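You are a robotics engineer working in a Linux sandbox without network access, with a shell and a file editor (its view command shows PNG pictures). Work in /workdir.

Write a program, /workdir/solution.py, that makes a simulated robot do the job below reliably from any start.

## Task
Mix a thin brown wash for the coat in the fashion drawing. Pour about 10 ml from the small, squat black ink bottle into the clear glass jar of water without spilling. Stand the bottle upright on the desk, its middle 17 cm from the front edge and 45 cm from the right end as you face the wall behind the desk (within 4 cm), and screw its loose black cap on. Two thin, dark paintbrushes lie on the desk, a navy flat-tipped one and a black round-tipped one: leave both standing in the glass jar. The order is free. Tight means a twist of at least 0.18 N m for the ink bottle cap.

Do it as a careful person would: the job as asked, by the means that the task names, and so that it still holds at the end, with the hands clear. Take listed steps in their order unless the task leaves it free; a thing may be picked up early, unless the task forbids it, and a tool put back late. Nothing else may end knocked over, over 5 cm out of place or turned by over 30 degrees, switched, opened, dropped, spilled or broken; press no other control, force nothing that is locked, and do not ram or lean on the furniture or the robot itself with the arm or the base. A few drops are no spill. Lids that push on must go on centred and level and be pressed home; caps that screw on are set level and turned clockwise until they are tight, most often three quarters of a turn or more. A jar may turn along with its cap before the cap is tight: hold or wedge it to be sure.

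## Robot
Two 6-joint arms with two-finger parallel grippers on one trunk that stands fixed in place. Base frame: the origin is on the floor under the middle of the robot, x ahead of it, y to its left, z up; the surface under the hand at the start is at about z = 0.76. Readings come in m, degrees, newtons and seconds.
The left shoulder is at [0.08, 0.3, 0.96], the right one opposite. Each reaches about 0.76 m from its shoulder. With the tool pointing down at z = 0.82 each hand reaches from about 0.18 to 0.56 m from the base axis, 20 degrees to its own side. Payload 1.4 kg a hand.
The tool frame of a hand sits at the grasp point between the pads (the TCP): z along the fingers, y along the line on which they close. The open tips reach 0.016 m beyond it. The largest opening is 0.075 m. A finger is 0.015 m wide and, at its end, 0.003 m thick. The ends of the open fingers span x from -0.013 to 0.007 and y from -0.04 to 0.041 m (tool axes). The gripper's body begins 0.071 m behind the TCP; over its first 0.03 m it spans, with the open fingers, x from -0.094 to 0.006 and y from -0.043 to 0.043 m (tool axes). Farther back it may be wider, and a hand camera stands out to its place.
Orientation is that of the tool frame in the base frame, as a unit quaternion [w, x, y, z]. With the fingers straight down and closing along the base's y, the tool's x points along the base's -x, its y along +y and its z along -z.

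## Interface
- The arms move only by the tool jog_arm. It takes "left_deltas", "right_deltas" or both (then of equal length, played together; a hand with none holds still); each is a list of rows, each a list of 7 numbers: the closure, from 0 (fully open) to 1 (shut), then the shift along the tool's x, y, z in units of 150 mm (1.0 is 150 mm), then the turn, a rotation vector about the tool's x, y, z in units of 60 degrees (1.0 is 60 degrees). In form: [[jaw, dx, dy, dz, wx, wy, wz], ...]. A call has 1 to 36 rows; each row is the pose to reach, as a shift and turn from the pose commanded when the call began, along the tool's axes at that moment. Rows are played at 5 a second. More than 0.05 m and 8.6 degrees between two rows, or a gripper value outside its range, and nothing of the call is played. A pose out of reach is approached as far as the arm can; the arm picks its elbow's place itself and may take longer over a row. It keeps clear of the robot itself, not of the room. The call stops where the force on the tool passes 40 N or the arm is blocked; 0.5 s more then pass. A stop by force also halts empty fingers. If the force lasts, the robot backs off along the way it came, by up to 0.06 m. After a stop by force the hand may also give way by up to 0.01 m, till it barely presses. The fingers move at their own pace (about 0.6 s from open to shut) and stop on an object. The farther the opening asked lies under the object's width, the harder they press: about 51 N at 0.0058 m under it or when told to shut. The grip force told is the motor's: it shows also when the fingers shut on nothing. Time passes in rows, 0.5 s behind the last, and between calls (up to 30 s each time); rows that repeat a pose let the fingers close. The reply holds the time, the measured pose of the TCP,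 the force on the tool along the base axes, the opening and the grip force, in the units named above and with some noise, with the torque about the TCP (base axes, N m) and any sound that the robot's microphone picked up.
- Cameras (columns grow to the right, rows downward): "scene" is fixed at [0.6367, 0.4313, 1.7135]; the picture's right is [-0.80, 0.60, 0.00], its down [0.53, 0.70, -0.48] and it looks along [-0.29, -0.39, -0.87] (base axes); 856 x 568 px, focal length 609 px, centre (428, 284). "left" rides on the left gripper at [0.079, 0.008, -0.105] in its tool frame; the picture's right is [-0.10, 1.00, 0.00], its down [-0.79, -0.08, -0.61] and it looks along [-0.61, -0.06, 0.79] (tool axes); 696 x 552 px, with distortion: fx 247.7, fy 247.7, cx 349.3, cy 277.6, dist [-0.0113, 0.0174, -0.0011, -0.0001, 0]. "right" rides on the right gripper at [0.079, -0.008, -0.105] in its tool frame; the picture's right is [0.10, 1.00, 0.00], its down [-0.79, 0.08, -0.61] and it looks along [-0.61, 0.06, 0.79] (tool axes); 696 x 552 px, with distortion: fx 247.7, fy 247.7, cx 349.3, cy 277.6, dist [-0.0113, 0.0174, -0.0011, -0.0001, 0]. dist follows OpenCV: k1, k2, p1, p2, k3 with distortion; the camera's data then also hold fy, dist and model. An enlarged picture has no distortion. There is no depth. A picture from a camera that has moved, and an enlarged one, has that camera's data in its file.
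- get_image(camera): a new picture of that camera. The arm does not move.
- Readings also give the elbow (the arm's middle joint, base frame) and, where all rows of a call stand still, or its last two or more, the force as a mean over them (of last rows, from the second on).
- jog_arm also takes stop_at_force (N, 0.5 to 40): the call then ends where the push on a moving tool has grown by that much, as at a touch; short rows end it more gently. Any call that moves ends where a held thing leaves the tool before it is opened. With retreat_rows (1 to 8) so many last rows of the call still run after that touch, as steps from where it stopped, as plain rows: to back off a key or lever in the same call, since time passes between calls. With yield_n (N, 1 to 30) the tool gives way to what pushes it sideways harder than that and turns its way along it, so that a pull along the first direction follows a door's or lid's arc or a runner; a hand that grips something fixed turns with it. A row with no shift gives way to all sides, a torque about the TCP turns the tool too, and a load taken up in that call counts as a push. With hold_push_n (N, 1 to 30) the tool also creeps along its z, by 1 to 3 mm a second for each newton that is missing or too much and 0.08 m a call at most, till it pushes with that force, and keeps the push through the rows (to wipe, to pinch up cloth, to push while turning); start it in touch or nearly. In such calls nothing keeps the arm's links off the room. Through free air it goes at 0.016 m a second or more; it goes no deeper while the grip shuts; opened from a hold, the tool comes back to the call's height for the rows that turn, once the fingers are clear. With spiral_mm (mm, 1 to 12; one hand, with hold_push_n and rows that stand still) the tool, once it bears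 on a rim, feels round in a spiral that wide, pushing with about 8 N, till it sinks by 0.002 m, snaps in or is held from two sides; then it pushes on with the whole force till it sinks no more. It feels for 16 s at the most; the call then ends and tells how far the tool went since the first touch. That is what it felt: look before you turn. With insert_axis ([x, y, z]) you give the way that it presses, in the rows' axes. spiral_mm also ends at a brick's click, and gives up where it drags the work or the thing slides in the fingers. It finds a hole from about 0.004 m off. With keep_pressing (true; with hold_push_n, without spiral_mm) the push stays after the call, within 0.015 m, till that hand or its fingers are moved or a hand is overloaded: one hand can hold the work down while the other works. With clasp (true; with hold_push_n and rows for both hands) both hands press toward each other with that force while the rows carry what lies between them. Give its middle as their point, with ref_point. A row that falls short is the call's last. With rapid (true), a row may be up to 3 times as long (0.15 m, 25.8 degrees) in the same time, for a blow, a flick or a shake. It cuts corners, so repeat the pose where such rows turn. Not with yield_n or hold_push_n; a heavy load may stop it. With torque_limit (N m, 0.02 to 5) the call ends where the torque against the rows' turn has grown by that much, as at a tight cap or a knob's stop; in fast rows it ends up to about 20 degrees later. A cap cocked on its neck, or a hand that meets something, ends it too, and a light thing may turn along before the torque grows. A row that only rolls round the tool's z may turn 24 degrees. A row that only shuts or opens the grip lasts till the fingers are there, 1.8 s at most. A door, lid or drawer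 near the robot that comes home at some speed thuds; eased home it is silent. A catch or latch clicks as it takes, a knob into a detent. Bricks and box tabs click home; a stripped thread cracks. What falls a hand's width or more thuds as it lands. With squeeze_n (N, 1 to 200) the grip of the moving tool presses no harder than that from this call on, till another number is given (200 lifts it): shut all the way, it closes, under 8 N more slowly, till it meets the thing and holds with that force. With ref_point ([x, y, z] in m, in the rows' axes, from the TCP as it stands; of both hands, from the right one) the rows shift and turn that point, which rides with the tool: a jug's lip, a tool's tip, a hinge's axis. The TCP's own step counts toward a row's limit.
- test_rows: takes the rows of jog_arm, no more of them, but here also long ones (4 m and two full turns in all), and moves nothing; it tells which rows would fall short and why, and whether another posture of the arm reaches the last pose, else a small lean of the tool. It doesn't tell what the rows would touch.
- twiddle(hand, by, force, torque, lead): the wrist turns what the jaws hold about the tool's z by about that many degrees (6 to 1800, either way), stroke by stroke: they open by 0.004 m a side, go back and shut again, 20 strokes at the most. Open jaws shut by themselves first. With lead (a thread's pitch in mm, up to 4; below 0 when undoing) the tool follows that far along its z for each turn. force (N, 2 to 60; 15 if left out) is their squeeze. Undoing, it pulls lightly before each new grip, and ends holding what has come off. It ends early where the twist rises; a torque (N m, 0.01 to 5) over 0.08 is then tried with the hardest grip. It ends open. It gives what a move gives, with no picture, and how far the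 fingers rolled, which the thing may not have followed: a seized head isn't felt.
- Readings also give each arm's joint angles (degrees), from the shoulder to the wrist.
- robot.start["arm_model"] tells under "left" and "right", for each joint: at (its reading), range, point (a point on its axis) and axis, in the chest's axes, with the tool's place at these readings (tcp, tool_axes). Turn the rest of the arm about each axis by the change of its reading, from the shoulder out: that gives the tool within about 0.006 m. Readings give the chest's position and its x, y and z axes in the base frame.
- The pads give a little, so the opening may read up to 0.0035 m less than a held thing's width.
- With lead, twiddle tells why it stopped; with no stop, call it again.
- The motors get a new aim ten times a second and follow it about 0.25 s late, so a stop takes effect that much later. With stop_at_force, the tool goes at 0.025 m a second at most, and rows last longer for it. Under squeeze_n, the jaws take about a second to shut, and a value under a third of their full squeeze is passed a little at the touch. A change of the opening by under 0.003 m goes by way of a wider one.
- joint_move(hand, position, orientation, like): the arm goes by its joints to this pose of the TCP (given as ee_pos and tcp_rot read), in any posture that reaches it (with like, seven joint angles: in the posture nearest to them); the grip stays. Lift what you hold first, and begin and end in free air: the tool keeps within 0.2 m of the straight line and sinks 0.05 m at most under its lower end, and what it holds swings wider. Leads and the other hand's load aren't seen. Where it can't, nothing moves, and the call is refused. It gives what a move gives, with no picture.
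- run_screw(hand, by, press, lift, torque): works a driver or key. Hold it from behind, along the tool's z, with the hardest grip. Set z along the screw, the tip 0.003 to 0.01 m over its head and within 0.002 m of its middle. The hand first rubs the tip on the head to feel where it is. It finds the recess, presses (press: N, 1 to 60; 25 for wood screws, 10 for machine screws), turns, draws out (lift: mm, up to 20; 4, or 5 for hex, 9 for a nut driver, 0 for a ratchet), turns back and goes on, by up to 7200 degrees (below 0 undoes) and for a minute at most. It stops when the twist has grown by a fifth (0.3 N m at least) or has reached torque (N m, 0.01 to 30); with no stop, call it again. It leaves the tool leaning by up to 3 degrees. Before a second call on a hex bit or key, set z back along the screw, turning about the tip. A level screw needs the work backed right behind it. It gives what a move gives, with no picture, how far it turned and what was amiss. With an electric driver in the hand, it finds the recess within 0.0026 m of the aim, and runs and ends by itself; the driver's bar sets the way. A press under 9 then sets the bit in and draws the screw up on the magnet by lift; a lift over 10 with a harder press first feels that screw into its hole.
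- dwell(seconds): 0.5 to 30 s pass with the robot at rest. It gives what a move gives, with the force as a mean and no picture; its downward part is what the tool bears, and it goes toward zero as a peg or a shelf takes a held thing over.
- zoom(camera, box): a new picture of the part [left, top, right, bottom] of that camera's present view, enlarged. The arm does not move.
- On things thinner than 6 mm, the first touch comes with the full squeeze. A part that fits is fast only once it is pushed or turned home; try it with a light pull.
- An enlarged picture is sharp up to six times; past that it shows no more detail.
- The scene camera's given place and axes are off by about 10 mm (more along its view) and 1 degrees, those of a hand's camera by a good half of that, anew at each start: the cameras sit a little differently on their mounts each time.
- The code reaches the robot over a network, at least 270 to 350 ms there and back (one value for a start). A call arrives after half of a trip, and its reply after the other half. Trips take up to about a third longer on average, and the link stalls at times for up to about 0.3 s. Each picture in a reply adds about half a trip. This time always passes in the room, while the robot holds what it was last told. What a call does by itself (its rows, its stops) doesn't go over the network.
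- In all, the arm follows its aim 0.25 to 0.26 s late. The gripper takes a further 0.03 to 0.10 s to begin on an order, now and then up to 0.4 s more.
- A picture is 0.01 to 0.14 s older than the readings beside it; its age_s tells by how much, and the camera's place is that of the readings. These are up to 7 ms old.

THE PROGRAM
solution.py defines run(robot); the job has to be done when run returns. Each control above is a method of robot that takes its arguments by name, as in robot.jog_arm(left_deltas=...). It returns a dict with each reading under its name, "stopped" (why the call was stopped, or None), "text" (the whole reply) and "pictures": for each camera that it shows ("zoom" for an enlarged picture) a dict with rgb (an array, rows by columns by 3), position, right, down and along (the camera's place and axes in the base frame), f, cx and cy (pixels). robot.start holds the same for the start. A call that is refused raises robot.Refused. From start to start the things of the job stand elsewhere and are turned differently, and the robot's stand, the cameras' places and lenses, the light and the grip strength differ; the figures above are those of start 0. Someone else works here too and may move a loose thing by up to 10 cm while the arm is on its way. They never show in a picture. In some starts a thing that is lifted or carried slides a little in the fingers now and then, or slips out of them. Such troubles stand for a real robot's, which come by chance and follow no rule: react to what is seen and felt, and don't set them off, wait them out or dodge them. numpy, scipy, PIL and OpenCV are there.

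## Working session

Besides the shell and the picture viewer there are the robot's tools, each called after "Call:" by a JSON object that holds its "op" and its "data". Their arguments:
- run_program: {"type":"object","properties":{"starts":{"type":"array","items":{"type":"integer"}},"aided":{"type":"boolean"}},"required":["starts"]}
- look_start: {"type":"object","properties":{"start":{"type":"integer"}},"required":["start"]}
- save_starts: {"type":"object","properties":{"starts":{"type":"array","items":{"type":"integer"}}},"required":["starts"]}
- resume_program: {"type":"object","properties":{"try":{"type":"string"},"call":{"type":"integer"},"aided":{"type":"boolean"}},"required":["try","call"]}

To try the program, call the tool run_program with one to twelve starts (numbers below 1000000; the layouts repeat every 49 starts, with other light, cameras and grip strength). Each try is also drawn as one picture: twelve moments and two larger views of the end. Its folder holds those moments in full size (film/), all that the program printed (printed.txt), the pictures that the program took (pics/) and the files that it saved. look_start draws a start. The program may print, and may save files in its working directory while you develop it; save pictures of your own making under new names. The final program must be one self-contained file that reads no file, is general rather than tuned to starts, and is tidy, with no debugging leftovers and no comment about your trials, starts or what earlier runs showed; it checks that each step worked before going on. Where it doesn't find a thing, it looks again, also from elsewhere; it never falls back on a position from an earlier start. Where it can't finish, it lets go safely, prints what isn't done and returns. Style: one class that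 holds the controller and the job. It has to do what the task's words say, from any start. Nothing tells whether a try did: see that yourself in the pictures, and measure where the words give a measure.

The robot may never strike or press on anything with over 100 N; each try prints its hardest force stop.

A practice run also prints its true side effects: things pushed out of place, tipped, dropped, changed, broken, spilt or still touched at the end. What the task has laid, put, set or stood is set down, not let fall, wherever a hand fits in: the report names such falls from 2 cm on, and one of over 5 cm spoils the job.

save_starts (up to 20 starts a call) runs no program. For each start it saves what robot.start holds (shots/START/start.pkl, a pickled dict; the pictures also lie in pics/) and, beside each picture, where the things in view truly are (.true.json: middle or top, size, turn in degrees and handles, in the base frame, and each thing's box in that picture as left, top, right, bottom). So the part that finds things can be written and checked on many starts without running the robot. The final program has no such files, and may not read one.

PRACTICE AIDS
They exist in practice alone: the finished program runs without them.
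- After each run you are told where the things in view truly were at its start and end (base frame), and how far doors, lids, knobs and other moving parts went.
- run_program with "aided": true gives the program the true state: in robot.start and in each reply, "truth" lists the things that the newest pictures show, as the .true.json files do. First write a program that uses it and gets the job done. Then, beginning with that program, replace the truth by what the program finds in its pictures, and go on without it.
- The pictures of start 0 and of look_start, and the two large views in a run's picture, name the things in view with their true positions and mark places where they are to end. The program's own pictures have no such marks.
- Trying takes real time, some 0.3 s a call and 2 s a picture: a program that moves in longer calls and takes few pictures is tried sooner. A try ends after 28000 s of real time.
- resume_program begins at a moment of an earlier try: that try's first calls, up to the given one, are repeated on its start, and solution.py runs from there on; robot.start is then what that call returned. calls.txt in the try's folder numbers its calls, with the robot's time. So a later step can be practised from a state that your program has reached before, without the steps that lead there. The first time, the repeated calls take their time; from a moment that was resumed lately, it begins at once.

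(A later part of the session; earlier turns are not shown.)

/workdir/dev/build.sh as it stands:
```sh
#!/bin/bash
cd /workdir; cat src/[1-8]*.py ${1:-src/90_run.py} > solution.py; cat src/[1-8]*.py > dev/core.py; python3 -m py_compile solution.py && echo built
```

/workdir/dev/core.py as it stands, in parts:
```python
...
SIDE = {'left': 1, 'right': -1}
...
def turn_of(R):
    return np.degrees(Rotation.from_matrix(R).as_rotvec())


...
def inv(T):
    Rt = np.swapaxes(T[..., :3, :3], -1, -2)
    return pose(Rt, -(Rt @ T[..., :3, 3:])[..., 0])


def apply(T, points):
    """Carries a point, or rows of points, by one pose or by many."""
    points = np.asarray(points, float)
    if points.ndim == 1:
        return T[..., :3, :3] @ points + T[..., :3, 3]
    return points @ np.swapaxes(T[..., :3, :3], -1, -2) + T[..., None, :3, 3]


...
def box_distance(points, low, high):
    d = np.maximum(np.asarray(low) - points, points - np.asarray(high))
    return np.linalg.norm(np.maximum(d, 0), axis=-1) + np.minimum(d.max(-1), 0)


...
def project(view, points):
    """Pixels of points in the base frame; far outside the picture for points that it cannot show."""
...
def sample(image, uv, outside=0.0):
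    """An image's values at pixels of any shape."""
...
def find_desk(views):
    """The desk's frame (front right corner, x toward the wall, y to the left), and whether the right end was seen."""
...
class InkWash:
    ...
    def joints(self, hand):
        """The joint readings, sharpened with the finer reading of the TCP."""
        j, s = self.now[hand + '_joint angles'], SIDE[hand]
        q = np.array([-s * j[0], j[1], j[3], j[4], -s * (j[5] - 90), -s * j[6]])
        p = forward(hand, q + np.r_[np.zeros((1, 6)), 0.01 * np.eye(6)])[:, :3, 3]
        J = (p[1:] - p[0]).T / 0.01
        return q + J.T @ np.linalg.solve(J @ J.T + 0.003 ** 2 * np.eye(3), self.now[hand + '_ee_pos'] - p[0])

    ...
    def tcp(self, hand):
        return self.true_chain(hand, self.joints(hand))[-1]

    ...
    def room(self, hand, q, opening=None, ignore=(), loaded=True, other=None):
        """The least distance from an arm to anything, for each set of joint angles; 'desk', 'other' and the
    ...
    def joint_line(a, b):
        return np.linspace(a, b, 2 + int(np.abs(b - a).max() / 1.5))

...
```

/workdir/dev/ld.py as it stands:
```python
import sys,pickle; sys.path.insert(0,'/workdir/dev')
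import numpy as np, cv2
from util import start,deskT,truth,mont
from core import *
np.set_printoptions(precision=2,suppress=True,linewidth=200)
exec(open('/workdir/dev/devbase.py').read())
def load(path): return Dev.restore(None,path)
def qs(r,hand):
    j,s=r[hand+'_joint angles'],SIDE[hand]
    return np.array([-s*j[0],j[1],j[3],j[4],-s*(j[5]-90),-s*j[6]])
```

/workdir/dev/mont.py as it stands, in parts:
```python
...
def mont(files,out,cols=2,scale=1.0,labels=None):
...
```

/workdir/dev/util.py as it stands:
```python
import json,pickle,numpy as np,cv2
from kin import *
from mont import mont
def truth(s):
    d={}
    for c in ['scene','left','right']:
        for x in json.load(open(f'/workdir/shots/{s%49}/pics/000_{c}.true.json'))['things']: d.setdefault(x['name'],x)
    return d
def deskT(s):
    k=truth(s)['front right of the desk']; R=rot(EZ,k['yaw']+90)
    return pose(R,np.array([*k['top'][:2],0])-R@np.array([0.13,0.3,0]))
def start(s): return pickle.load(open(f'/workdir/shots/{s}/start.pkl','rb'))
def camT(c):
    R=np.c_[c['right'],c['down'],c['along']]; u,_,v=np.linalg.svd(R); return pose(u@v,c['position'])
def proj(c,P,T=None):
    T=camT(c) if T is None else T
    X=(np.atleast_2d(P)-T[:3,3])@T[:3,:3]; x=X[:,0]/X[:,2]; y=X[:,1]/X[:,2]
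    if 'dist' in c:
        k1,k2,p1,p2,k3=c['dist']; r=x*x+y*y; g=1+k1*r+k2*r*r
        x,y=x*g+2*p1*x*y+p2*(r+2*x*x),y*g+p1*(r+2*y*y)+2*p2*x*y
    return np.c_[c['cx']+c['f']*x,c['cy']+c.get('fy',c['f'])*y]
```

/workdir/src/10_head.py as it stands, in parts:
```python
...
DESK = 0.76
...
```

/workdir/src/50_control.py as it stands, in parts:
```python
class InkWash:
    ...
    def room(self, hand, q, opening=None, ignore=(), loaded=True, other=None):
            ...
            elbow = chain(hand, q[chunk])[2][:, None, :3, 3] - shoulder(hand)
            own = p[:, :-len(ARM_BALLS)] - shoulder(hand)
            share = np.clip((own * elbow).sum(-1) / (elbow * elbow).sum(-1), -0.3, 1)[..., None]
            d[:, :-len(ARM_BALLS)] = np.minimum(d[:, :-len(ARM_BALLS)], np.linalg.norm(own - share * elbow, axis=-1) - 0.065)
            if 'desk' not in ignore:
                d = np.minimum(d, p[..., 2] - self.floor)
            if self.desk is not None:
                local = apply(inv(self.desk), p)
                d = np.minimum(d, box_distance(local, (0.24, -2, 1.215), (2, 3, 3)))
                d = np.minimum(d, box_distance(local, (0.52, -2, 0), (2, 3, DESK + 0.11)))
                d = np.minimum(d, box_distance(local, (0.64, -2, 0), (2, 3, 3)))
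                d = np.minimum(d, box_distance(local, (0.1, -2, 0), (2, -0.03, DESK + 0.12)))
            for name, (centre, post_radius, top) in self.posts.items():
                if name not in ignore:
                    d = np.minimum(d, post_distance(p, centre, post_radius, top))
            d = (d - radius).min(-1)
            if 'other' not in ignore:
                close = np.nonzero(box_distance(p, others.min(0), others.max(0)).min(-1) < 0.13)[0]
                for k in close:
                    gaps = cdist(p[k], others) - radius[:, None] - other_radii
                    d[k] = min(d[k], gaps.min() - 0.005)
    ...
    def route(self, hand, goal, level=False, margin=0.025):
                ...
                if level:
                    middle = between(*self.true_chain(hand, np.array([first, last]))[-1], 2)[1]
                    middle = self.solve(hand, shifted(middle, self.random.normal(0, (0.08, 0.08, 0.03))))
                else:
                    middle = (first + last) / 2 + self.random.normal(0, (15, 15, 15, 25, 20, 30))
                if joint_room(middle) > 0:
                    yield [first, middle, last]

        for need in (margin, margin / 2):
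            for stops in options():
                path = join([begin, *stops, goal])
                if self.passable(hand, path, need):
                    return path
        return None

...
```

Call:
{"op": "run_program", "data": {"starts": [2,5,15,17,19,24,32,35,43,47]}}

```text
start 2: the program ran to its end; ended at 126 s after 58 calls; force stops 0; side effects: none; picture: runs/012_start2/film.png
truly, at the start (base frame, m): ink bottle middle [0.521, -0.237, 0.784], turned 170.0 degrees; jar of clean water middle [0.391, -0.056, 0.814], turned 138.0 degrees; front right of the desk top [0.43, -0.3, 0.76], turned -90.0 degrees; navy flat brush middle [0.369, 0.07, 0.763], turned -90.0 degrees; black round brush middle [0.53, 0.27, 0.763], turned 90.0 degrees; green sketching pencil middle [0.605, -0.264, 0.764], turned 7.0 degrees; blunt red pencil middle [0.637, -0.275, 0.764], turned 6.0 degrees; eraser middle [0.6, -0.45, 0.766], turned -70.0 degrees; coat study middle [0.745, 0.238, 0.76], its own corners [[0.598, 0.345, 0.76], [0.595, 0.135, 0.76], [0.892, 0.131, 0.76], [0.895, 0.341, 0.76]], 100% lying open; hair dryer middle [0.785, -0.371, 0.787], turned -91.0 degrees; green paint palette middle [0.755, 0.452, 0.762], turned -91.0 degrees; cap of the olive green tube middle [0.613, 0.639, 0.775], turned -101.0 degrees; hair dryer's key middle [0.799, -0.416, 0.804], slid to -0.0 (shut 0.0, open 0.002); ink bottle cap middle [0.714, 0.042, 0.766], turned -90.0 degrees; tube of olive green paint middle [0.666, 0.629, 0.768], turned -101.0 degrees; long yellow brush middle [0.706, -0.006, 0.765], turned 132.0 degrees
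truly, at the end (base frame, m): ink bottle middle [0.521, -0.237, 0.784], turned 170.0 degrees; jar of clean water middle [0.391, -0.056, 0.814], turned 138.0 degrees; front right of the desk top [0.43, -0.3, 0.76], turned -90.0 degrees; navy flat brush middle [0.369, 0.07, 0.763], turned -90.0 degrees; black round brush middle [0.53, 0.27, 0.763], turned 90.0 degrees; eraser middle [0.6, -0.45, 0.766], turned -70.0 degrees
truly, parts that move: hair dryer's key slides from 0 (shut) to 2 (open) mm: -0 at the start, -0 to -0 on the way, -0 at the end; warm lamp head turns from -35 (shut) to 35 (open) degrees: -0 at the start, -0 to -0 on the way, -0 at the end
cpu 12.675225751 fixes 7 14
left [-0.38 -0.06 -0.02  1.32 -1.6  -0.67  0.14  0.19  0.2  -3.23  6.02 -2.46 -0.1  -0.81 -0.01 -0.06 -0.41 -1.73]
  rms 0.7252612395578164 tips [ 0.27 -0.05 -0.43  0.26]
right [-0.76  0.19  0.3   1.19 -2.04 -0.21 -0.48  0.37  0.11 -3.41 -3.12  6.75 -0.06 -1.17 -0.02  0.11  0.41 -1.26]
  rms 0.8960253121213557 tips [ 0.28 -0.06 -0.81 -0.03]
DUMP survey after call 58 t 125.5

start 5: the program ran to its end; ended at 65 s after 34 calls; force stops 0; side effects: none; picture: runs/012_start5/film.png
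truly, at the start (base frame, m): ink bottle middle [0.734, -0.225, 0.784], turned 180.0 degrees; jar of clean water middle [0.483, -0.129, 0.814], turned 174.0 degrees; front right of the desk top [0.693, -0.297, 0.76], turned -45.0 degrees; navy flat brush middle [0.389, -0.078, 0.763], turned -45.0 degrees; black round brush middle [0.361, 0.177, 0.763], turned 135.0 degrees; cap of the burnt sienna tube middle [0.3, 0.398, 0.772], turned -45.0 degrees; coat study middle [0.535, 0.306, 0.76], its own corners [[0.356, 0.278, 0.76], [0.502, 0.127, 0.76], [0.715, 0.334, 0.76], [0.569, 0.485, 0.76]], 100% lying open; green paint palette middle [0.391, 0.465, 0.762], turned -46.0 degrees; rinse cup middle [0.583, 0.418, 0.807], turned -45.0 degrees; tube of burnt sienna paint middle [0.586, 0.489, 0.776], turned -73.0 degrees; paint spatula middle [0.497, 0.516, 0.772], turned 13.0 degrees; tube of olive green paint middle [0.203, 0.527, 0.768], turned -56.0 degrees; ink bottle cap middle [0.652, 0.146, 0.766], turned -45.0 degrees; cap of the olive green tube middle [0.158, 0.497, 0.775], turned -56.0 degrees; navy fine liner middle [0.669, 0.117, 0.765], turned -3.0 degrees; wide red brush middle [0.737, 0.364, 0.765], turned 47.0 degrees
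truly, at the end (base frame, m): ink bottle middle [0.734, -0.225, 0.784], turned 180.0 degrees; jar of clean water middle [0.483, -0.129, 0.814], turned 174.0 degrees; front right of the desk top [0.693, -0.297, 0.76], turned -45.0 degrees; navy flat brush middle [0.389, -0.078, 0.763], turned -45.0 degrees; black round brush middle [0.361, 0.177, 0.763], turned 135.0 degrees; long yellow brush middle [0.68, 0.106, 0.765], turned 177.0 degrees; navy fine liner middle [0.669, 0.117, 0.765], turned -3.0 degrees; charcoal pencil middle [0.714, 0.103, 0.764], turned 8.0 degrees; ink bottle cap middle [0.652, 0.146, 0.766], turned -45.0 degrees; white pastel pencil middle [0.736, 0.119, 0.764], turned 15.0 degrees; green sketching pencil middle [0.792, -0.148, 0.764], turned 52.0 degrees; blunt red pencil middle [0.822, -0.132, 0.764], turned 51.0 degrees; warm lamp head middle [0.737, -0.082, 1.281], turned to -0.0 degrees (shut -35.0, open 35.0); coat study middle [0.535, 0.306, 0.76], its own corners [[0.356, 0.278, 0.76], [0.502, 0.127, 0.76], [0.715, 0.334, 0.76], [0.569, 0.485, 0.76]], 100% lying open
truly, parts that move: warm lamp head turns from -35 (shut) to 35 (open) degrees: -0 at the start, -0 to -0 on the way, -0 at the end
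Traceback (most recent call last):
  File "solution.py", line 964, in run
    whole, tiles, views = job.survey()
                          ~~~~~~~~~~^^
  File "solution.py", line 883, in survey
    self.park(hand)
    ~~~~~~~~~^^^^^^
  File "solution.py", line 827, in park
    self.travel(hand, np.array([SIDE[hand] * 58, -5, 112, 38, 0, 0.0]))
    ~~~~~~~~~~~^^^^^^^^^^^^^^^^^^^^^^^^^^^^^^^^^^^^^^^^^^^^^^^^^^^^^^^^
  File "solution.py", line 669, in travel
    raise RuntimeError(f'the {hand} hand finds no free way')
RuntimeError: the left hand finds no free way
DUMP fail after call 34 t 64.3

start 15: the program ran to its end; ended at 133 s after 61 calls; force stops 0; side effects: none; picture: runs/012_start15/film.png
truly, at the start (base frame, m): ink bottle middle [0.451, -0.356, 0.784], turned 164.0 degrees; jar of clean water middle [0.476, 0.05, 0.814], turned 75.0 degrees; front right of the desk top [0.38, -0.3, 0.76], turned -90.0 degrees; navy flat brush middle [0.319, 0.07, 0.763], turned -90.0 degrees; black round brush middle [0.48, 0.27, 0.763], turned 90.0 degrees; green sketching pencil middle [0.555, -0.264, 0.764], turned 7.0 degrees; blunt red pencil middle [0.587, -0.275, 0.764], turned 6.0 degrees; eraser middle [0.55, -0.45, 0.766], turned -70.0 degrees; coat study middle [0.695, 0.238, 0.76], its own corners [[0.548, 0.345, 0.76], [0.545, 0.135, 0.76], [0.842, 0.131, 0.76], [0.845, 0.341, 0.76]], 100% lying open; hair dryer middle [0.735, -0.371, 0.787], turned -91.0 degrees; green paint palette middle [0.705, 0.452, 0.762], turned -91.0 degrees; hair dryer's key middle [0.749, -0.416, 0.804], slid to -0.0 (shut 0.0, open 0.002); ink bottle cap middle [0.664, 0.042, 0.766], turned -90.0 degrees; cap of the olive green tube middle [0.563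, 0.639, 0.775], turned -101.0 degrees; long yellow brush middle [0.656, -0.006, 0.765], turned 132.0 degrees; charcoal pencil middle [0.678, -0.032, 0.764], turned -37.0 degrees
truly, at the end (base frame, m): ink bottle middle [0.451, -0.356, 0.784], turned 164.0 degrees; jar of clean water middle [0.476, 0.05, 0.814], turned 75.0 degrees; front right of the desk top [0.38, -0.3, 0.76], turned -90.0 degrees; navy flat brush middle [0.319, 0.07, 0.763], turned -90.0 degrees; black round brush middle [0.48, 0.27, 0.763], turned 90.0 degrees; eraser middle [0.55, -0.45, 0.766], turned -70.0 degrees
truly, parts that move: hair dryer's key slides from 0 (shut) to 2 (open) mm: -0 at the start, -0 to -0 on the way, -0 at the end; warm lamp head turns from -35 (shut) to 35 (open) degrees: -0 at the start, -0 to -0 on the way, -0 at the end
cpu 12.709605183 fixes 7 14
left [-1.2  -0.27 -0.18 -0.99 -1.98 -2.14  0.44  0.04 -0.   -0.31  5.5  -1.55 -0.16 -0.6  -0.03 -0.18 -0.83 -1.09]
  rms 0.822294408699509 tips [ 0.26 -0.61 -0.62  0.21]
right [-1.69  0.04 -0.16  0.61 -3.43 -3.96 -0.07 -0.06  0.31 -4.7  -0.87 -4.23 -0.37 -0.8  -0.04  0.26  0.81 -1.47]
  rms 0.8318191591622565 tips [ 0.85  0.44  0.1  -0.06]
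DUMP survey after call 61 t 133.1

start 17: the program ran to its end; ended at 10 s after 5 calls; force stops 0; side effects: none; picture: runs/012_start17/film.png
truly, at the start (base frame, m): ink bottle middle [0.453, -0.189, 0.784], turned -158.0 degrees; jar of clean water middle [0.441, 0.036, 0.814], turned -176.0 degrees; front right of the desk top [0.38, -0.25, 0.76], turned -90.0 degrees; navy flat brush middle [0.319, 0.12, 0.763], turned -90.0 degrees; black round brush middle [0.48, 0.32, 0.763], turned 90.0 degrees; green sketching pencil middle [0.555, -0.214, 0.764], turned 7.0 degrees; eraser middle [0.55, -0.4, 0.766], turned -70.0 degrees; blunt red pencil middle [0.587, -0.225, 0.764], turned 6.0 degrees; cap of the burnt sienna tube middle [0.593, 0.519, 0.772], turned -90.0 degrees; hair dryer middle [0.735, -0.321, 0.787], turned -91.0 degrees; coat study middle [0.695, 0.288, 0.76], its own corners [[0.548, 0.395, 0.76], [0.545, 0.185, 0.76], [0.842, 0.181, 0.76], [0.845, 0.391, 0.76]], 100% lying open; ink bottle cap middle [0.664, 0.092, 0.766], turned -90.0 degrees; hair dryer's key middle [0.749, -0.366, 0.804], slid to -0.0 (shut 0.0, open 0.002); navy fine liner middle [0.656, 0.06, 0.765], turned -48.0 degrees; long yellow brush middle [0.656, 0.044, 0.765], turned 132.0 degrees; green paint palette middle [0.705, 0.502, 0.762], turned -91.0 degrees
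truly, at the end (base frame, m): ink bottle middle [0.453, -0.189, 0.784], turned -158.0 degrees; jar of clean water middle [0.441, 0.036, 0.814], turned -176.0 degrees; front right of the desk top [0.38, -0.25, 0.76], turned -90.0 degrees; navy flat brush middle [0.319, 0.12, 0.763], turned -90.0 degrees; black round brush middle [0.48, 0.32, 0.763], turned 90.0 degrees; green sketching pencil middle [0.555, -0.214, 0.764], turned 7.0 degrees; eraser middle [0.55, -0.4, 0.766], turned -70.0 degrees; blunt red pencil middle [0.587, -0.225, 0.764], turned 6.0 degrees; hair dryer middle [0.735, -0.321, 0.787], turned -91.0 degrees; hair dryer's key middle [0.749, -0.366, 0.804], slid to -0.0 (shut 0.0, open 0.002); cap of the olive green tube middle [0.563, 0.689, 0.775], turned -101.0 degrees; cap of the burnt sienna tube middle [0.593, 0.519, 0.772], turned -90.0 degrees; tube of olive green paint middle [0.616, 0.679, 0.768], turned -101.0 degrees; warm lamp head middle [0.563, -0.13, 1.281], turned to -0.0 degrees (shut -35.0, open 35.0); long yellow brush middle [0.656, 0.044, 0.765], turned 132.0 degrees; charcoal pencil middle [0.678, 0.018, 0.764], turned -37.0 degrees
truly, parts that move: hair dryer's key slides from 0 (shut) to 2 (open) mm: -0 at the start, -0 to -0 on the way, -0 at the end; warm lamp head turns from -35 (shut) to 35 (open) degrees: -0 at the start, -0 to -0 on the way, -0 at the end
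Traceback (most recent call last):
  File "solution.py", line 964, in run
    whole, tiles, views = job.survey()
                          ~~~~~~~~~~^^
  File "solution.py", line 865, in survey
    self.park(hand)
    ~~~~~~~~~^^^^^^
  File "solution.py", line 827, in park
    self.travel(hand, np.array([SIDE[hand] * 58, -5, 112, 38, 0, 0.0]))
    ~~~~~~~~~~~^^^^^^^^^^^^^^^^^^^^^^^^^^^^^^^^^^^^^^^^^^^^^^^^^^^^^^^^
  File "solution.py", line 669, in travel
    raise RuntimeError(f'the {hand} hand finds no free way')
RuntimeError: the right hand finds no free way
DUMP fail after call 5 t 9.6

start 19: the program ran to its end; ended at 130 s after 59 calls; force stops 0; side effects: none; picture: runs/012_start19/film.png
truly, at the start (base frame, m): ink bottle middle [0.54, -0.293, 0.784], turned -159.0 degrees; jar of clean water middle [0.469, -0.045, 0.814], turned -150.0 degrees; front right of the desk top [0.43, -0.3, 0.76], turned -90.0 degrees; navy flat brush middle [0.369, 0.07, 0.763], turned -90.0 degrees; black round brush middle [0.53, 0.27, 0.763], turned 90.0 degrees; cap of the burnt sienna tube middle [0.643, 0.469, 0.772], turned -90.0 degrees; eraser middle [0.6, -0.45, 0.766], turned -70.0 degrees; coat study middle [0.745, 0.238, 0.76], its own corners [[0.598, 0.345, 0.76], [0.595, 0.135, 0.76], [0.892, 0.131, 0.76], [0.895, 0.341, 0.76]], 100% lying open; green paint palette middle [0.755, 0.452, 0.762], turned -91.0 degrees; cap of the olive green tube middle [0.613, 0.639, 0.775], turned -101.0 degrees; green sketching pencil middle [0.605, -0.264, 0.764], turned 7.0 degrees; ink bottle cap middle [0.714, 0.042, 0.766], turned -90.0 degrees; tube of olive green paint middle [0.666, 0.629, 0.768], turned -101.0 degrees; navy fine liner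 middle [0.706, 0.01, 0.765], turned -48.0 degrees; blunt red pencil middle [0.637, -0.275, 0.764], turned 6.0 degrees
truly, at the end (base frame, m): ink bottle middle [0.54, -0.293, 0.784], turned -159.0 degrees; jar of clean water middle [0.469, -0.045, 0.814], turned -150.0 degrees; front right of the desk top [0.43, -0.3, 0.76], turned -90.0 degrees; navy flat brush middle [0.369, 0.07, 0.763], turned -90.0 degrees; black round brush middle [0.53, 0.27, 0.763], turned 90.0 degrees; cap of the olive green tube middle [0.613, 0.639, 0.775], turned -101.0 degrees; eraser middle [0.6, -0.45, 0.766], turned -70.0 degrees
truly, parts that move: warm lamp head turns from -35 (shut) to 35 (open) degrees: -0 at the start, -0 to -0 on the way, -0 at the end; hair dryer's key slides from 0 (shut) to 2 (open) mm: -0 at the start, -0 to -0 on the way, -0 at the end
cpu 12.672978045 fixes 7 14
left [-1.52 -0.28 -0.12 -1.39  1.19 -0.98 -0.04  0.31 -0.12  3.06  0.61  8.14  0.2  -0.73 -0.03 -0.4  -0.   -0.98]
  rms 1.0186145661543262 tips [ 0.69  0.02 -0.73  0.11]
right [-0.76 -0.45  0.17  3.27  3.3  -0.75  0.1  -0.1  -0.33  1.49 -9.03  9.4   0.16 -0.39 -0.02  0.53  0.07 -2.27]
  rms 0.8966904948246625 tips [ 0.33  0.67 -0.23  0.17]
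DUMP survey after call 59 t 129.5

start 24: the program ran to its end; ended at 133 s after 60 calls; force stops 0; side effects: none; picture: runs/012_start24/film.png
truly, at the start (base frame, m): ink bottle middle [0.537, -0.309, 0.784], turned 142.0 degrees; jar of clean water middle [0.502, 0.135, 0.814], turned -109.0 degrees; front right of the desk top [0.43, -0.3, 0.76], turned -90.0 degrees; navy flat brush middle [0.369, 0.07, 0.763], turned -90.0 degrees; black round brush middle [0.53, 0.27, 0.763], turned 90.0 degrees; eraser middle [0.6, -0.45, 0.766], turned -70.0 degrees; coat study middle [0.745, 0.238, 0.76], its own corners [[0.598, 0.345, 0.76], [0.595, 0.135, 0.76], [0.892, 0.131, 0.76], [0.895, 0.341, 0.76]], 100% lying open; green paint palette middle [0.755, 0.452, 0.762], turned -91.0 degrees; cap of the olive green tube middle [0.613, 0.639, 0.775], turned -101.0 degrees; green sketching pencil middle [0.605, -0.264, 0.764], turned 7.0 degrees; ink bottle cap middle [0.714, 0.042, 0.766], turned -90.0 degrees; tube of olive green paint middle [0.666, 0.629, 0.768], turned -101.0 degrees; blunt red pencil middle [0.637, -0.275, 0.764], turned 6.0 degrees; navy fine liner middle [0.706, 0.01, 0.765], turned -48.0 degrees
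truly, at the end (base frame, m): ink bottle middle [0.537, -0.309, 0.784], turned 142.0 degrees; jar of clean water middle [0.502, 0.135, 0.814], turned -109.0 degrees; front right of the desk top [0.43, -0.3, 0.76], turned -90.0 degrees; navy flat brush middle [0.369, 0.07, 0.763], turned -90.0 degrees; black round brush middle [0.53, 0.27, 0.763], turned 90.0 degrees
truly, parts that move: warm lamp head turns from -35 (shut) to 35 (open) degrees: -0 at the start, -0 to -0 on the way, -0 at the end; hair dryer's key slides from 0 (shut) to 2 (open) mm: -0 at the start, -0 to -0 on the way, -0 at the end
cpu 13.477514319 fixes 7 14
left [ 1.7  -0.02  0.18 -0.66  0.71  2.57 -0.1  -0.1   0.2   6.79  3.47 -7.38  0.13 -1.    0.04  0.46  0.1  -0.82]
  rms 0.7955969332941957 tips [ 0.57 -0.33 -0.55  0.27]
right [ 1.7  -0.17 -0.65 -3.77  0.49 -1.03 -0.59  0.08 -0.59 -6.73 -1.52 -1.12 -0.04 -0.57  0.04 -0.59 -0.2  -0.28]
  rms 1.1951024299692465 tips [ 0.02 -0.53 -0.28 -1.51]
DUMP survey after call 60 t 132.5

start 32: the program ran to its end; ended at 130 s after 55 calls; force stops 0; side effects: none; picture: runs/012_start32/film.png
truly, at the start (base frame, m): ink bottle middle [0.203, -0.477, 0.784], turned -76.0 degrees; jar of clean water middle [0.272, -0.191, 0.814], turned -101.0 degrees; front right of the desk top [0.092, -0.445, 0.76], turned -135.0 degrees; navy flat brush middle [0.311, -0.141, 0.763], turned -135.0 degrees; black round brush middle [0.566, -0.113, 0.763], turned 45.0 degrees; eraser middle [0.106, -0.672, 0.766], turned -115.0 degrees; blunt red pencil middle [0.257, -0.574, 0.764], turned -39.0 degrees; green sketching pencil middle [0.241, -0.544, 0.764], turned -38.0 degrees; hair dryer middle [0.293, -0.747, 0.787], turned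 -136.0 degrees; hair dryer's key middle [0.271, -0.789, 0.804], slid to -0.0 (shut 0.0, open 0.002); hair dryer cord middle [0.227, -0.911, 0.767]; charcoal pencil middle [0.492, -0.466, 0.764], turned -82.0 degrees; white pastel pencil middle [0.508, -0.489, 0.764], turned -75.0 degrees; warm lamp switch middle [0.462, -0.858, 0.785], slid to -0.0 (shut 0.0, open 0.003); long yellow brush middle [0.495, -0.433, 0.765], turned 87.0 degrees; navy fine liner middle [0.506, -0.421, 0.765], turned -93.0 degrees
truly, at the end (base frame, m): ink bottle middle [0.203, -0.477, 0.784], turned -76.0 degrees; jar of clean water middle [0.272, -0.191, 0.814], turned -101.0 degrees; navy flat brush middle [0.311, -0.141, 0.763], turned -135.0 degrees; black round brush middle [0.566, -0.113, 0.763], turned 45.0 degrees; blunt red pencil middle [0.257, -0.574, 0.764], turned -39.0 degrees; green sketching pencil middle [0.241, -0.544, 0.764], turned -38.0 degrees; hair dryer middle [0.293, -0.747, 0.787], turned -136.0 degrees; hair dryer's key middle [0.271, -0.789, 0.804], slid to -0.0 (shut 0.0, open 0.002); eraser middle [0.106, -0.672, 0.766], turned -115.0 degrees; charcoal pencil middle [0.492, -0.466, 0.764], turned -82.0 degrees; white pastel pencil middle [0.508, -0.489, 0.764], turned -75.0 degrees; warm lamp post middle [0.446, -0.795, 1.212], turned to 0.0 degrees (shut -50.0, open 50.0); long yellow brush middle [0.495, -0.433, 0.765], turned 87.0 degrees; hair dryer cord middle [0.227, -0.911, 0.767]; navy fine liner middle [0.506, -0.421, 0.765], turned -93.0 degrees; warm lamp switch middle [0.462, -0.858, 0.785], slid to -0.0 (shut 0.0, open 0.003)
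truly, parts that move: hair dryer's key slides from 0 (shut) to 2 (open) mm: -0 at the start, -0 to -0 on the way, -0 at the end; warm lamp switch slides from 0 (shut) to 3 (open) mm: -0 at the start, -0 to -0 on the way, -0 at the end; warm lamp post turns from -50 (shut) to 50 (open) degrees: 0 at the start, 0 to 0 on the way, 0 at the end; warm lamp head turns from -35 (shut) to 35 (open) degrees: -0 at the start, -0 to -0 on the way, -0 at the end
cpu 15.744840164 fixes 7 14
left [ 0.12  0.2  -0.34 -2.54  0.57 -2.88  0.23  0.19 -0.1   3.58  6.49 10.03  0.38 -1.14  0.01 -0.01  0.45 -0.07]
  rms 1.109404578230818 tips [ 1.06  0.25 -0.5   0.18]
right [-0.02  0.33 -0.11 -2.47  0.52 -1.04 -0.31 -0.57  0.36 -0.55  2.75 14.99  0.16 -1.3   0.   -0.03 -0.46 -0.42]
  rms 0.7479728941698242 tips [ 1.37  0.59 -0.22  0.33]
DUMP survey after call 55 t 130.1

start 35: the program ran to its end; ended at 126 s after 58 calls; force stops 0; side effects: none; picture: runs/012_start35/film.png
truly, at the start (base frame, m): ink bottle middle [0.536, -0.352, 0.784], turned -139.0 degrees; jar of clean water middle [0.452, -0.09, 0.814], turned -35.0 degrees; front right of the desk top [0.43, -0.35, 0.76], turned -90.0 degrees; navy flat brush middle [0.369, 0.02, 0.763], turned -90.0 degrees; black round brush middle [0.53, 0.22, 0.763], turned 90.0 degrees; eraser middle [0.6, -0.5, 0.766], turned -70.0 degrees; cap of the olive green tube middle [0.613, 0.589, 0.775], turned -101.0 degrees; coat study middle [0.745, 0.188, 0.76], its own corners [[0.598, 0.295, 0.76], [0.595, 0.085, 0.76], [0.892, 0.081, 0.76], [0.895, 0.291, 0.76]], 100% lying open; green paint palette middle [0.755, 0.402, 0.762], turned -91.0 degrees; tube of olive green paint middle [0.666, 0.579, 0.768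], turned -101.0 degrees; green sketching pencil middle [0.605, -0.314, 0.764], turned 7.0 degrees; cap of the yellow ochre tube middle [0.641, 0.652, 0.775], turned -88.0 degrees
truly, at the end (base frame, m): ink bottle middle [0.536, -0.352, 0.784], turned -139.0 degrees; jar of clean water middle [0.452, -0.09, 0.814], turned -35.0 degrees; front right of the desk top [0.43, -0.35, 0.76], turned -90.0 degrees; navy flat brush middle [0.369, 0.02, 0.763], turned -90.0 degrees; black round brush middle [0.53, 0.22, 0.763], turned 90.0 degrees; eraser middle [0.6, -0.5, 0.766], turned -70.0 degrees
truly, parts that move: warm lamp head turns from -35 (shut) to 35 (open) degrees: -0 at the start, -0 to -0 on the way, -0 at the end; hair dryer's key slides from 0 (shut) to 2 (open) mm: -0 at the start, -0 to -0 on the way, -0 at the end
cpu 12.732946278 fixes 7 14
left [ 0.02  0.45  0.24 -0.4  -0.23  0.64  0.37  0.01 -0.13 -1.58  2.29  3.3  -0.05 -1.45  0.   -0.04 -0.39 -1.31]
  rms 0.8440637726632424 tips [ 0.54 -0.39 -1.26  0.11]
right [-0.06 -0.02  0.29 -0.63 -0.74 -1.63  0.14  0.18 -0.19  7.21 -6.09 -4.21 -0.08 -1.01 -0.   -0.    0.37 -0.61]
  rms 0.890367085590731 tips [ 0.47 -0.38 -0.48 -0.31]
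DUMP survey after call 58 t 126.1

start 43: the program ran to its end; ended at 130 s after 58 calls; force stops 0; side effects: none; picture: runs/012_start43/film.png
truly, at the start (base frame, m): ink bottle middle [0.448, 0.238, 0.784], turned -33.0 degrees; jar of clean water middle [0.311, 0.211, 0.814], turned -176.0 degrees; front right of the desk top [0.516, 0.021, 0.76], turned -45.0 degrees; navy flat brush middle [0.212, 0.24, 0.763], turned -45.0 degrees; black round brush middle [0.184, 0.495, 0.763], turned 135.0 degrees; long yellow brush middle [0.503, 0.424, 0.765], turned 177.0 degrees; navy fine liner middle [0.492, 0.436, 0.765], turned -3.0 degrees; ink bottle cap middle [0.475, 0.464, 0.766], turned -45.0 degrees; charcoal pencil middle [0.537, 0.422, 0.764], turned 8.0 degrees; white pastel pencil middle [0.559, 0.437, 0.764], turned 15.0 degrees; green sketching pencil middle [0.615, 0.17, 0.764], turned 52.0 degrees; blunt red pencil middle [0.645, 0.186, 0.764], turned 51.0 degrees; coat study middle [0.358, 0.624, 0.76], its own corners [[0.179, 0.596, 0.76], [0.325, 0.445, 0.76], [0.538, 0.652, 0.76], [0.392, 0.803, 0.76]], 100% lying open; warm lamp head middle [0.561, 0.236, 1.281], turned to -0.0 degrees (shut -35.0, open 35.0); wide red brush middle [0.56, 0.682, 0.765], turned 47.0 degrees; hair dryer middle [0.817, 0.222, 0.787], turned -46.0 degrees
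truly, at the end (base frame, m): ink bottle middle [0.448, 0.238, 0.784], turned -33.0 degrees; jar of clean water middle [0.311, 0.211, 0.814], turned -176.0 degrees; front right of the desk top [0.516, 0.021, 0.76], turned -45.0 degrees; navy flat brush middle [0.212, 0.24, 0.763], turned -45.0 degrees; black round brush middle [0.184, 0.495, 0.763], turned 135.0 degrees; coat study middle [0.358, 0.624, 0.76], its own corners [[0.179, 0.596, 0.76], [0.325, 0.445, 0.76], [0.538, 0.652, 0.76], [0.392, 0.803, 0.76]], 100% lying open; cap of the burnt sienna tube middle [0.123, 0.716, 0.772], turned -45.0 degrees; rinse cup middle [0.406, 0.736, 0.807], turned -45.0 degrees; green paint palette middle [0.214, 0.783, 0.762], turned -46.0 degrees; tube of burnt sienna paint middle [0.409, 0.807, 0.776], turned -73.0 degrees; paint spatula middle [0.32, 0.834, 0.772], turned 13.0 degrees; ink bottle cap middle [0.475, 0.464, 0.766], turned -45.0 degrees; navy fine liner middle [0.492, 0.436, 0.765], turned -3.0 degrees; long yellow brush middle [0.503, 0.424, 0.765], turned 177.0 degrees; wide red brush middle [0.56, 0.682, 0.765], turned 47.0 degrees; tube of olive green paint middle [0.026, 0.845, 0.768], turned -56.0 degrees
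truly, parts that move: warm lamp head turns from -35 (shut) to 35 (open) degrees: -0 at the start, -0 to -0 on the way, -0 at the end
cpu 14.118037965000001 fixes 7 14
left [-1.58 -0.35 -0.09 -1.71  0.71  1.09 -0.01 -0.15  0.02 -3.7   6.06 -8.83  0.03 -0.61 -0.04 -0.45  1.02 -0.5 ]
  rms 0.8454010288856603 tips [ 0.84  0.25 -0.38 -0.34]
right [-1.7  -0.14  0.47  2.83 -0.03  3.46  0.58 -0.07  0.47  0.4  -1.98  3.92  0.   -0.93 -0.04  0.52 -0.86 -2.05]
  rms 0.8685303243412144 tips [ 0.33  0.17 -0.55  0.59]
DUMP survey after call 58 t 129.7

start 47: the program ran to its end; ended at 135 s after 59 calls; force stops 0; side effects: none; picture: runs/012_start47/film.png
truly, at the start (base frame, m): ink bottle middle [0.491, -0.228, 0.784], turned -88.0 degrees; jar of clean water middle [0.389, 0.061, 0.814], turned 128.0 degrees; front right of the desk top [0.43, -0.25, 0.76], turned -90.0 degrees; navy flat brush middle [0.369, 0.12, 0.763], turned -90.0 degrees; black round brush middle [0.53, 0.32, 0.763], turned 90.0 degrees; eraser middle [0.6, -0.4, 0.766], turned -70.0 degrees; green sketching pencil middle [0.605, -0.214, 0.764], turned 7.0 degrees; blunt red pencil middle [0.637, -0.225, 0.764], turned 6.0 degrees; hair dryer middle [0.785, -0.321, 0.787], turned -91.0 degrees; coat study middle [0.745, 0.288, 0.76], its own corners [[0.598, 0.395, 0.76], [0.595, 0.185, 0.76], [0.892, 0.181, 0.76], [0.895, 0.391, 0.76]], 100% lying open; ink bottle cap middle [0.714, 0.092, 0.766], turned -90.0 degrees; navy fine liner middle [0.706, 0.06, 0.765], turned -48.0 degrees; hair dryer's key middle [0.799, -0.366, 0.804], slid to -0.0 (shut 0.0, open 0.002); long yellow brush middle [0.706, 0.044, 0.765], turned 132.0 degrees; green paint palette middle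 [0.755, 0.502, 0.762], turned -91.0 degrees
truly, at the end (base frame, m): ink bottle middle [0.491, -0.228, 0.784], turned -88.0 degrees; jar of clean water middle [0.389, 0.061, 0.814], turned 128.0 degrees; front right of the desk top [0.43, -0.25, 0.76], turned -90.0 degrees; navy flat brush middle [0.369, 0.12, 0.763], turned -90.0 degrees; black round brush middle [0.53, 0.32, 0.763], turned 90.0 degrees; eraser middle [0.6, -0.4, 0.766], turned -70.0 degrees
truly, parts that move: hair dryer's key slides from 0 (shut) to 2 (open) mm: -0 at the start, -0 to -0 on the way, -0 at the end; warm lamp head turns from -35 (shut) to 35 (open) degrees: -0 at the start, -0 to -0 on the way, -0 at the end
cpu 12.806227508000001 fixes 7 14
left [-2.37 -0.22 -0.19 -0.66  0.96  0.42 -0.36 -0.46 -0.11 -6.08 -9.73  6.74  0.07 -0.54 -0.05 -0.78 -0.96 -0.6 ]
  rms 1.120659885973468 tips [-0.04 -0.61 -0.62  0.31]
right [-2.78  0.12  0.63  5.44 -0.04 -3.03 -0.65 -0.58 -0.05  7.98 -1.78 -7.15 -0.03 -0.98 -0.05  0.65  1.17 -3.26]
  rms 1.5019548692222433 tips [ 0.97 -0.45  0.73 -1.02]
DUMP survey after call 59 t 134.8
```

```bash
cd /workdir; cat > /tmp/a.py <<'E'
from ld import *
for s,h in ((5,'left'),(17,'right')):
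    job,ex=load(f'runs/012_start{s}/fail.pkl')
    g=np.array([SIDE[h]*58,-5,112,38,0,0.]); q=job.joints(h)
    print(s,q,job.room(h,q),job.room(h,g),job.room(h,g,ignore=('desk','other')),job.tcp(h)[:3,3])
    print(inv(deskT(s))@job.desk)
    p=job.joint_line(q,g); print(job.room(h,p))
E
dev/py /tmp/a.py
```

```text
5 [-38.572  44.391  58.685  35.189   3.393 100.902] [0.043] [-0.059] [-0.059] [ 0.566 -0.063  0.972]
[[ 1.     0.011  0.    -0.023]
 [-0.011  1.     0.     0.031]
 [ 0.     0.     1.     0.   ]
 [ 0.     0.     0.     1.   ]]
[ 0.043  0.038  0.029  0.021  0.014  0.008  0.003 -0.002 -0.008 -0.014 -0.019 -0.022 -0.027 -0.033 -0.038 -0.042 -0.046 -0.048 -0.049 -0.051 -0.052 -0.054 -0.056 -0.057 -0.059 -0.06  -0.061 -0.063
 -0.064 -0.065 -0.066 -0.068 -0.069 -0.07  -0.071 -0.072 -0.073 -0.074 -0.075 -0.075 -0.076 -0.077 -0.078 -0.078 -0.079 -0.079 -0.08  -0.08  -0.078 -0.076 -0.074 -0.071 -0.069 -0.067 -0.067 -0.067
 -0.067 -0.067 -0.067 -0.067 -0.067 -0.066 -0.066 -0.066 -0.066 -0.065 -0.065 -0.063 -0.059]
17 [ 0.29  25.394 87.823 67.326  0.405 -0.401] [0.007] [0.077] [0.089] [ 0.396 -0.3    0.918]
[[ 1.     0.013  0.    -0.061]
 [-0.013  1.     0.     0.001]
 [ 0.     0.     1.     0.   ]
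 [ 0.     0.     0.     1.   ]]
[ 0.007  0.004  0.002  0.    -0.002 -0.003 -0.004 -0.004 -0.003 -0.002  0.     0.003  0.006  0.01   0.015  0.02   0.025  0.031  0.036  0.034  0.033  0.033  0.033  0.035  0.038  0.042  0.046  0.052
  0.057  0.059  0.061  0.063  0.065  0.066  0.068  0.07   0.072  0.074  0.076  0.077]
```

```bash
cd /workdir && cat > /tmp/a.py <<'E'
from ld import *
allt={}
for s in range(49):
    D=inv(deskT(s))
    for n,t in truth(s).items():
        c=t.get('centre',t.get('top'))
        if c is not None: allt.setdefault(n,(apply(D,np.array(c)),t.get('size'),t.get('foot_top_z')))
for n,(c,sz,ft) in sorted(allt.items(),key=lambda kv:kv[1][0][1]): print(n,c,sz,ft)
E
dev/py /tmp/a.py
```

```text
hair dryer cord [0.555 0.066 0.767] None None
eraser [0.3   0.15  0.766] [0.062, 0.022, 0.012] [0.76, 0.772]
hair dryer's key [0.499 0.184 0.804] None None
hair dryer [0.485 0.229 0.787] [0.164, 0.175, 0.076] [0.733, 0.841]
warm lamp switch [0.684 0.27  0.785] None None
front right of the desk [0.13 0.3  0.76] [0.4, 0.2] None
blunt red pencil [0.337 0.325 0.764] [0.009, 0.007, 0.15] [0.76, 0.767]
green sketching pencil [0.305 0.336 0.764] [0.009, 0.007, 0.17] [0.76, 0.767]
ink bottle [0.194 0.345 0.784] [0.046, 0.045, 0.048] [0.76, 0.808]
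warm lamp head [0.314 0.42  1.281] None None
white pastel pencil [0.455 0.563 0.764] [0.009, 0.007, 0.17] [0.76, 0.767]
charcoal pencil [0.428 0.568 0.764] [0.009, 0.007, 0.15] [0.76, 0.767]
jar of clean water [0.181 0.588 0.814] [0.08, 0.08, 0.108] [0.76, 0.868]
long yellow brush [0.406 0.594 0.765] [0.017, 0.011, 0.283] [0.759, 0.772]
navy fine liner [0.406 0.61  0.765] [0.009, 0.009, 0.134] [0.76, 0.769]
ink bottle cap [0.414 0.642 0.766] [0.027, 0.026, 0.012] [0.76, 0.772]
navy flat brush [0.069 0.67  0.763] [0.006, 0.005, 0.201] [0.759, 0.766]
green filbert brush [0.659 0.734 0.764] [0.01, 0.008, 0.208] [0.759, 0.769]
wide red brush [0.629 0.736 0.765] [0.019, 0.01, 0.228] [0.759, 0.771]
coat study [0.445 0.838 0.76 ] None None
black round brush [0.23  0.87  0.763] [0.005, 0.005, 0.16] [0.76, 0.765]
rinse cup [0.558 0.883 0.807] [0.052, 0.051, 0.094] [0.76, 0.854]
tube of burnt sienna paint [0.61  0.931 0.776] [0.06, 0.04, 0.185] [0.741, 0.811]
paint spatula [0.566 1.013 0.772] [0.175, 0.02, 0.018] [0.762, 0.783]
green paint palette [0.455 1.052 0.762] [0.217, 0.308, 0.005] [0.76, 0.765]
cap of the burnt sienna tube [0.343 1.069 0.772] [0.017, 0.016, 0.014] [0.765, 0.778]
tube of olive green paint [0.366 1.229 0.768] [0.04, 0.027, 0.115] [0.748, 0.789]
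cap of the olive green tube [0.313 1.239 0.775] [0.015, 0.015, 0.014] [0.767, 0.783]
cap of the yellow ochre tube [0.341 1.302 0.775] [0.015, 0.015, 0.014] [0.767, 0.783]
```

View /workdir/runs/012_start5/film.png

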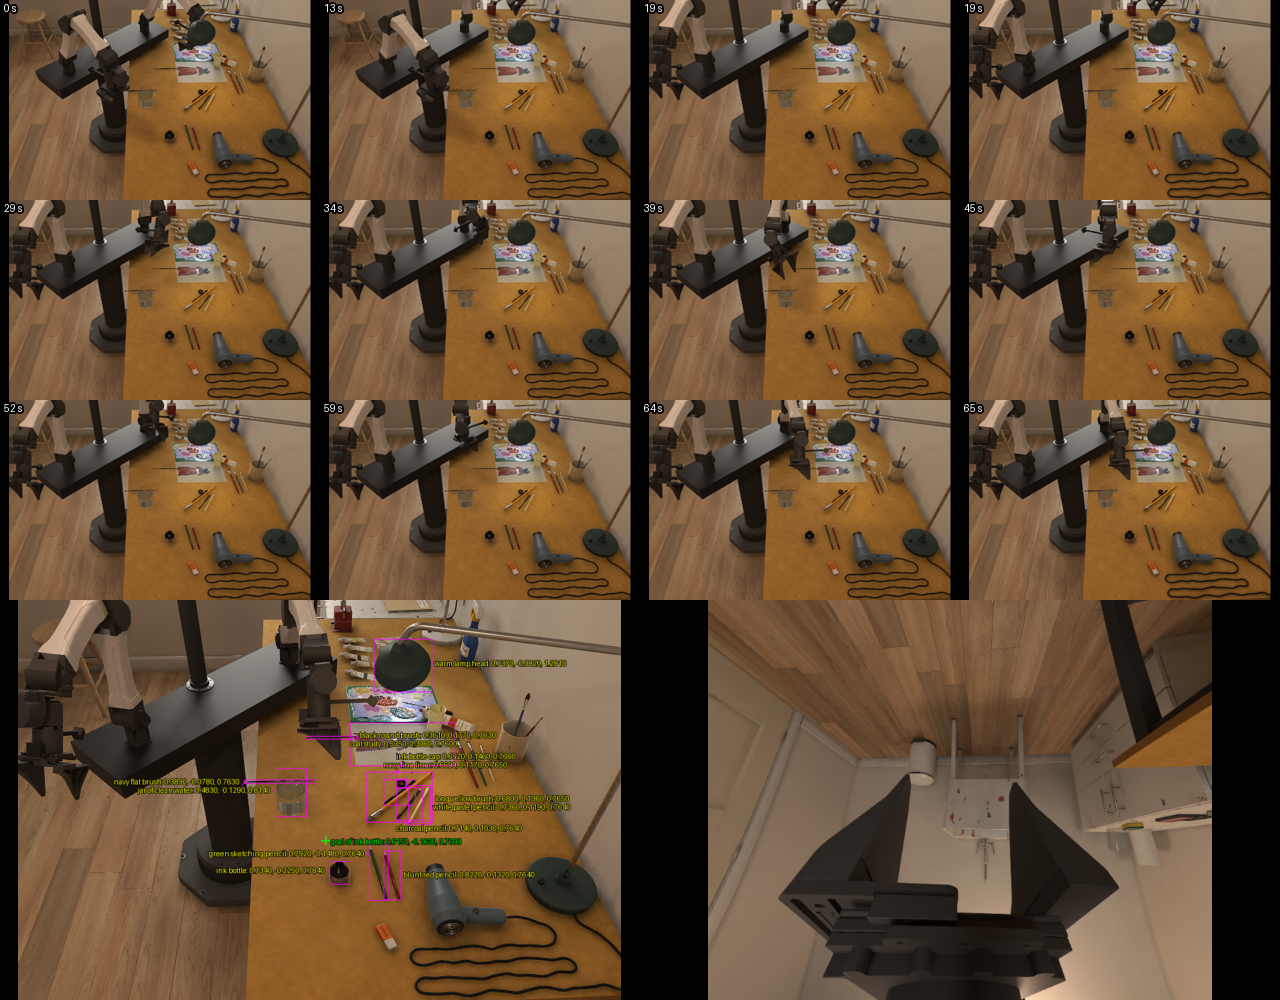

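```bash
cd /workdir && python3 - <<'E'
p='src/50_control.py'; s=open(p).read()
old=s[s.index("                d = np.minimum(d, box_distance(local, (0.24, -2, 1.215)"):s.index("            for name, (centre, post_radius, top)")]
s=s.replace(old,"""                for low, high in KEEP_OUT:
                    d = np.minimum(d, box_distance(local, low, high))
""")
s=s.replace("for need in (margin, margin / 2):","for need in (margin, margin / 2, margin / 5):")
open(p,'w').write(s)
p='src/10_head.py'; s=open(p).read()
s+='''
# The room: boxes in the desk's frame that the arms keep out of (lamps, tall things at the back, wall, trolley).
KEEP_OUT = (((0.24, 0.1, 1.215), (2, 0.53, 3)), ((0.24, 1.5, 1.1), (2, 3, 3)), ((0.52, -2, 0), (2, 3, DESK + 0.11)),
            ((0.64, -2, 0), (2, 3, 3)), ((0.1, -2, 0), (2, -0.03, DESK + 0.12)))
'''
open(p,'w').write(s)
E
dev/build.sh dev/empty.py
cat >> dev/ld.py <<'E'
SURVEYS={0:'007',9:'007',2:'012',15:'012',19:'012',24:'012',32:'012',35:'012',43:'012',47:'012'}
def survey(s): return load(f'/workdir/runs/{SURVEYS[s]}_start{s}/survey.pkl')
def crop(v,c,half,size=240,marks=None):
    uv=project(v,c); k=size/2/(v.f*half/max((c-v.T[:3,3])@v.T[:3,2],0.02))
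    M=np.array([[k,0,size/2-k*uv[0]],[0,k,size/2-k*uv[1]]]); im=cv2.warpAffine(v.rgb[...,::-1].copy(),M,(size,size),flags=cv2.INTER_CUBIC)
    if marks is not None:
        for p in marks: cv2.circle(im,tuple(int(x) for x in np.clip((p-uv)*k+size/2,-99,9999)),1,(0,255,0),-1)
    return im
def seeing(views,c,n=5):
    return sorted([v for v in views if np.all((project(v,c)>20)&(project(v,c)<np.array(v.rgb.shape[1::-1])-20)) and sample(v.clear,project(v,c[None]))[0]>0.5],key=lambda v:np.linalg.norm(v.T[:3,3]-c)/v.f)[:n]
E
cat > /tmp/a.py <<'E'
from ld import *
ims=[];lab=[]
for s in SURVEYS:
    job,ex=survey(s); t=truth(s); D=deskT(s)
    E,ok=find_desk([ex['whole']]+ex['tiles']+ex['views']); d=inv(D)@E
    g=D[:3,:3]@(apply(d,(0.17,0.45,0))-(0.17,0.45,0))
    print(s,g*1000,turn_of(d[:3,:3])[2],ok)
    c=np.array(t['jar of clean water']['centre'])+(0.01,0,0)
    vs=seeing(ex['tiles'],c,1)+seeing(ex['views'],c,3)
    for k in range(4):
        ims.append(crop(vs[k],c,0.085,170) if k<len(vs) else np.zeros((170,170,3),np.uint8)); lab.append(str(s))
mont(ims,'view/a.png',8,labels=lab)
E
dev/py /tmp/a.py
```

```text
built
0 [11.592  3.031  0.   ] 0.25348293785087206 True
9 [-4.3   -7.616  0.   ] -1.0872136598663908 True
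2 [-7.633  2.703  0.   ] -0.048356194971440496 True
15 [-0.672 -0.31   0.   ] -0.7442401506437961 True
19 [-10.17  -12.985   0.   ] -1.8279786271135197 True
24 [12.196 15.405  0.   ] 1.3862553836106157 True
32 [12.221  2.946  0.   ] -0.2627654007824361 True
35 [-0.114  2.461  0.   ] 0.1871980841761702 True
43 [-1.505 -7.658  0.   ] -2.1274450803953777 True
47 [-15.801 -18.573   0.   ] -2.6536244636615858 True
```

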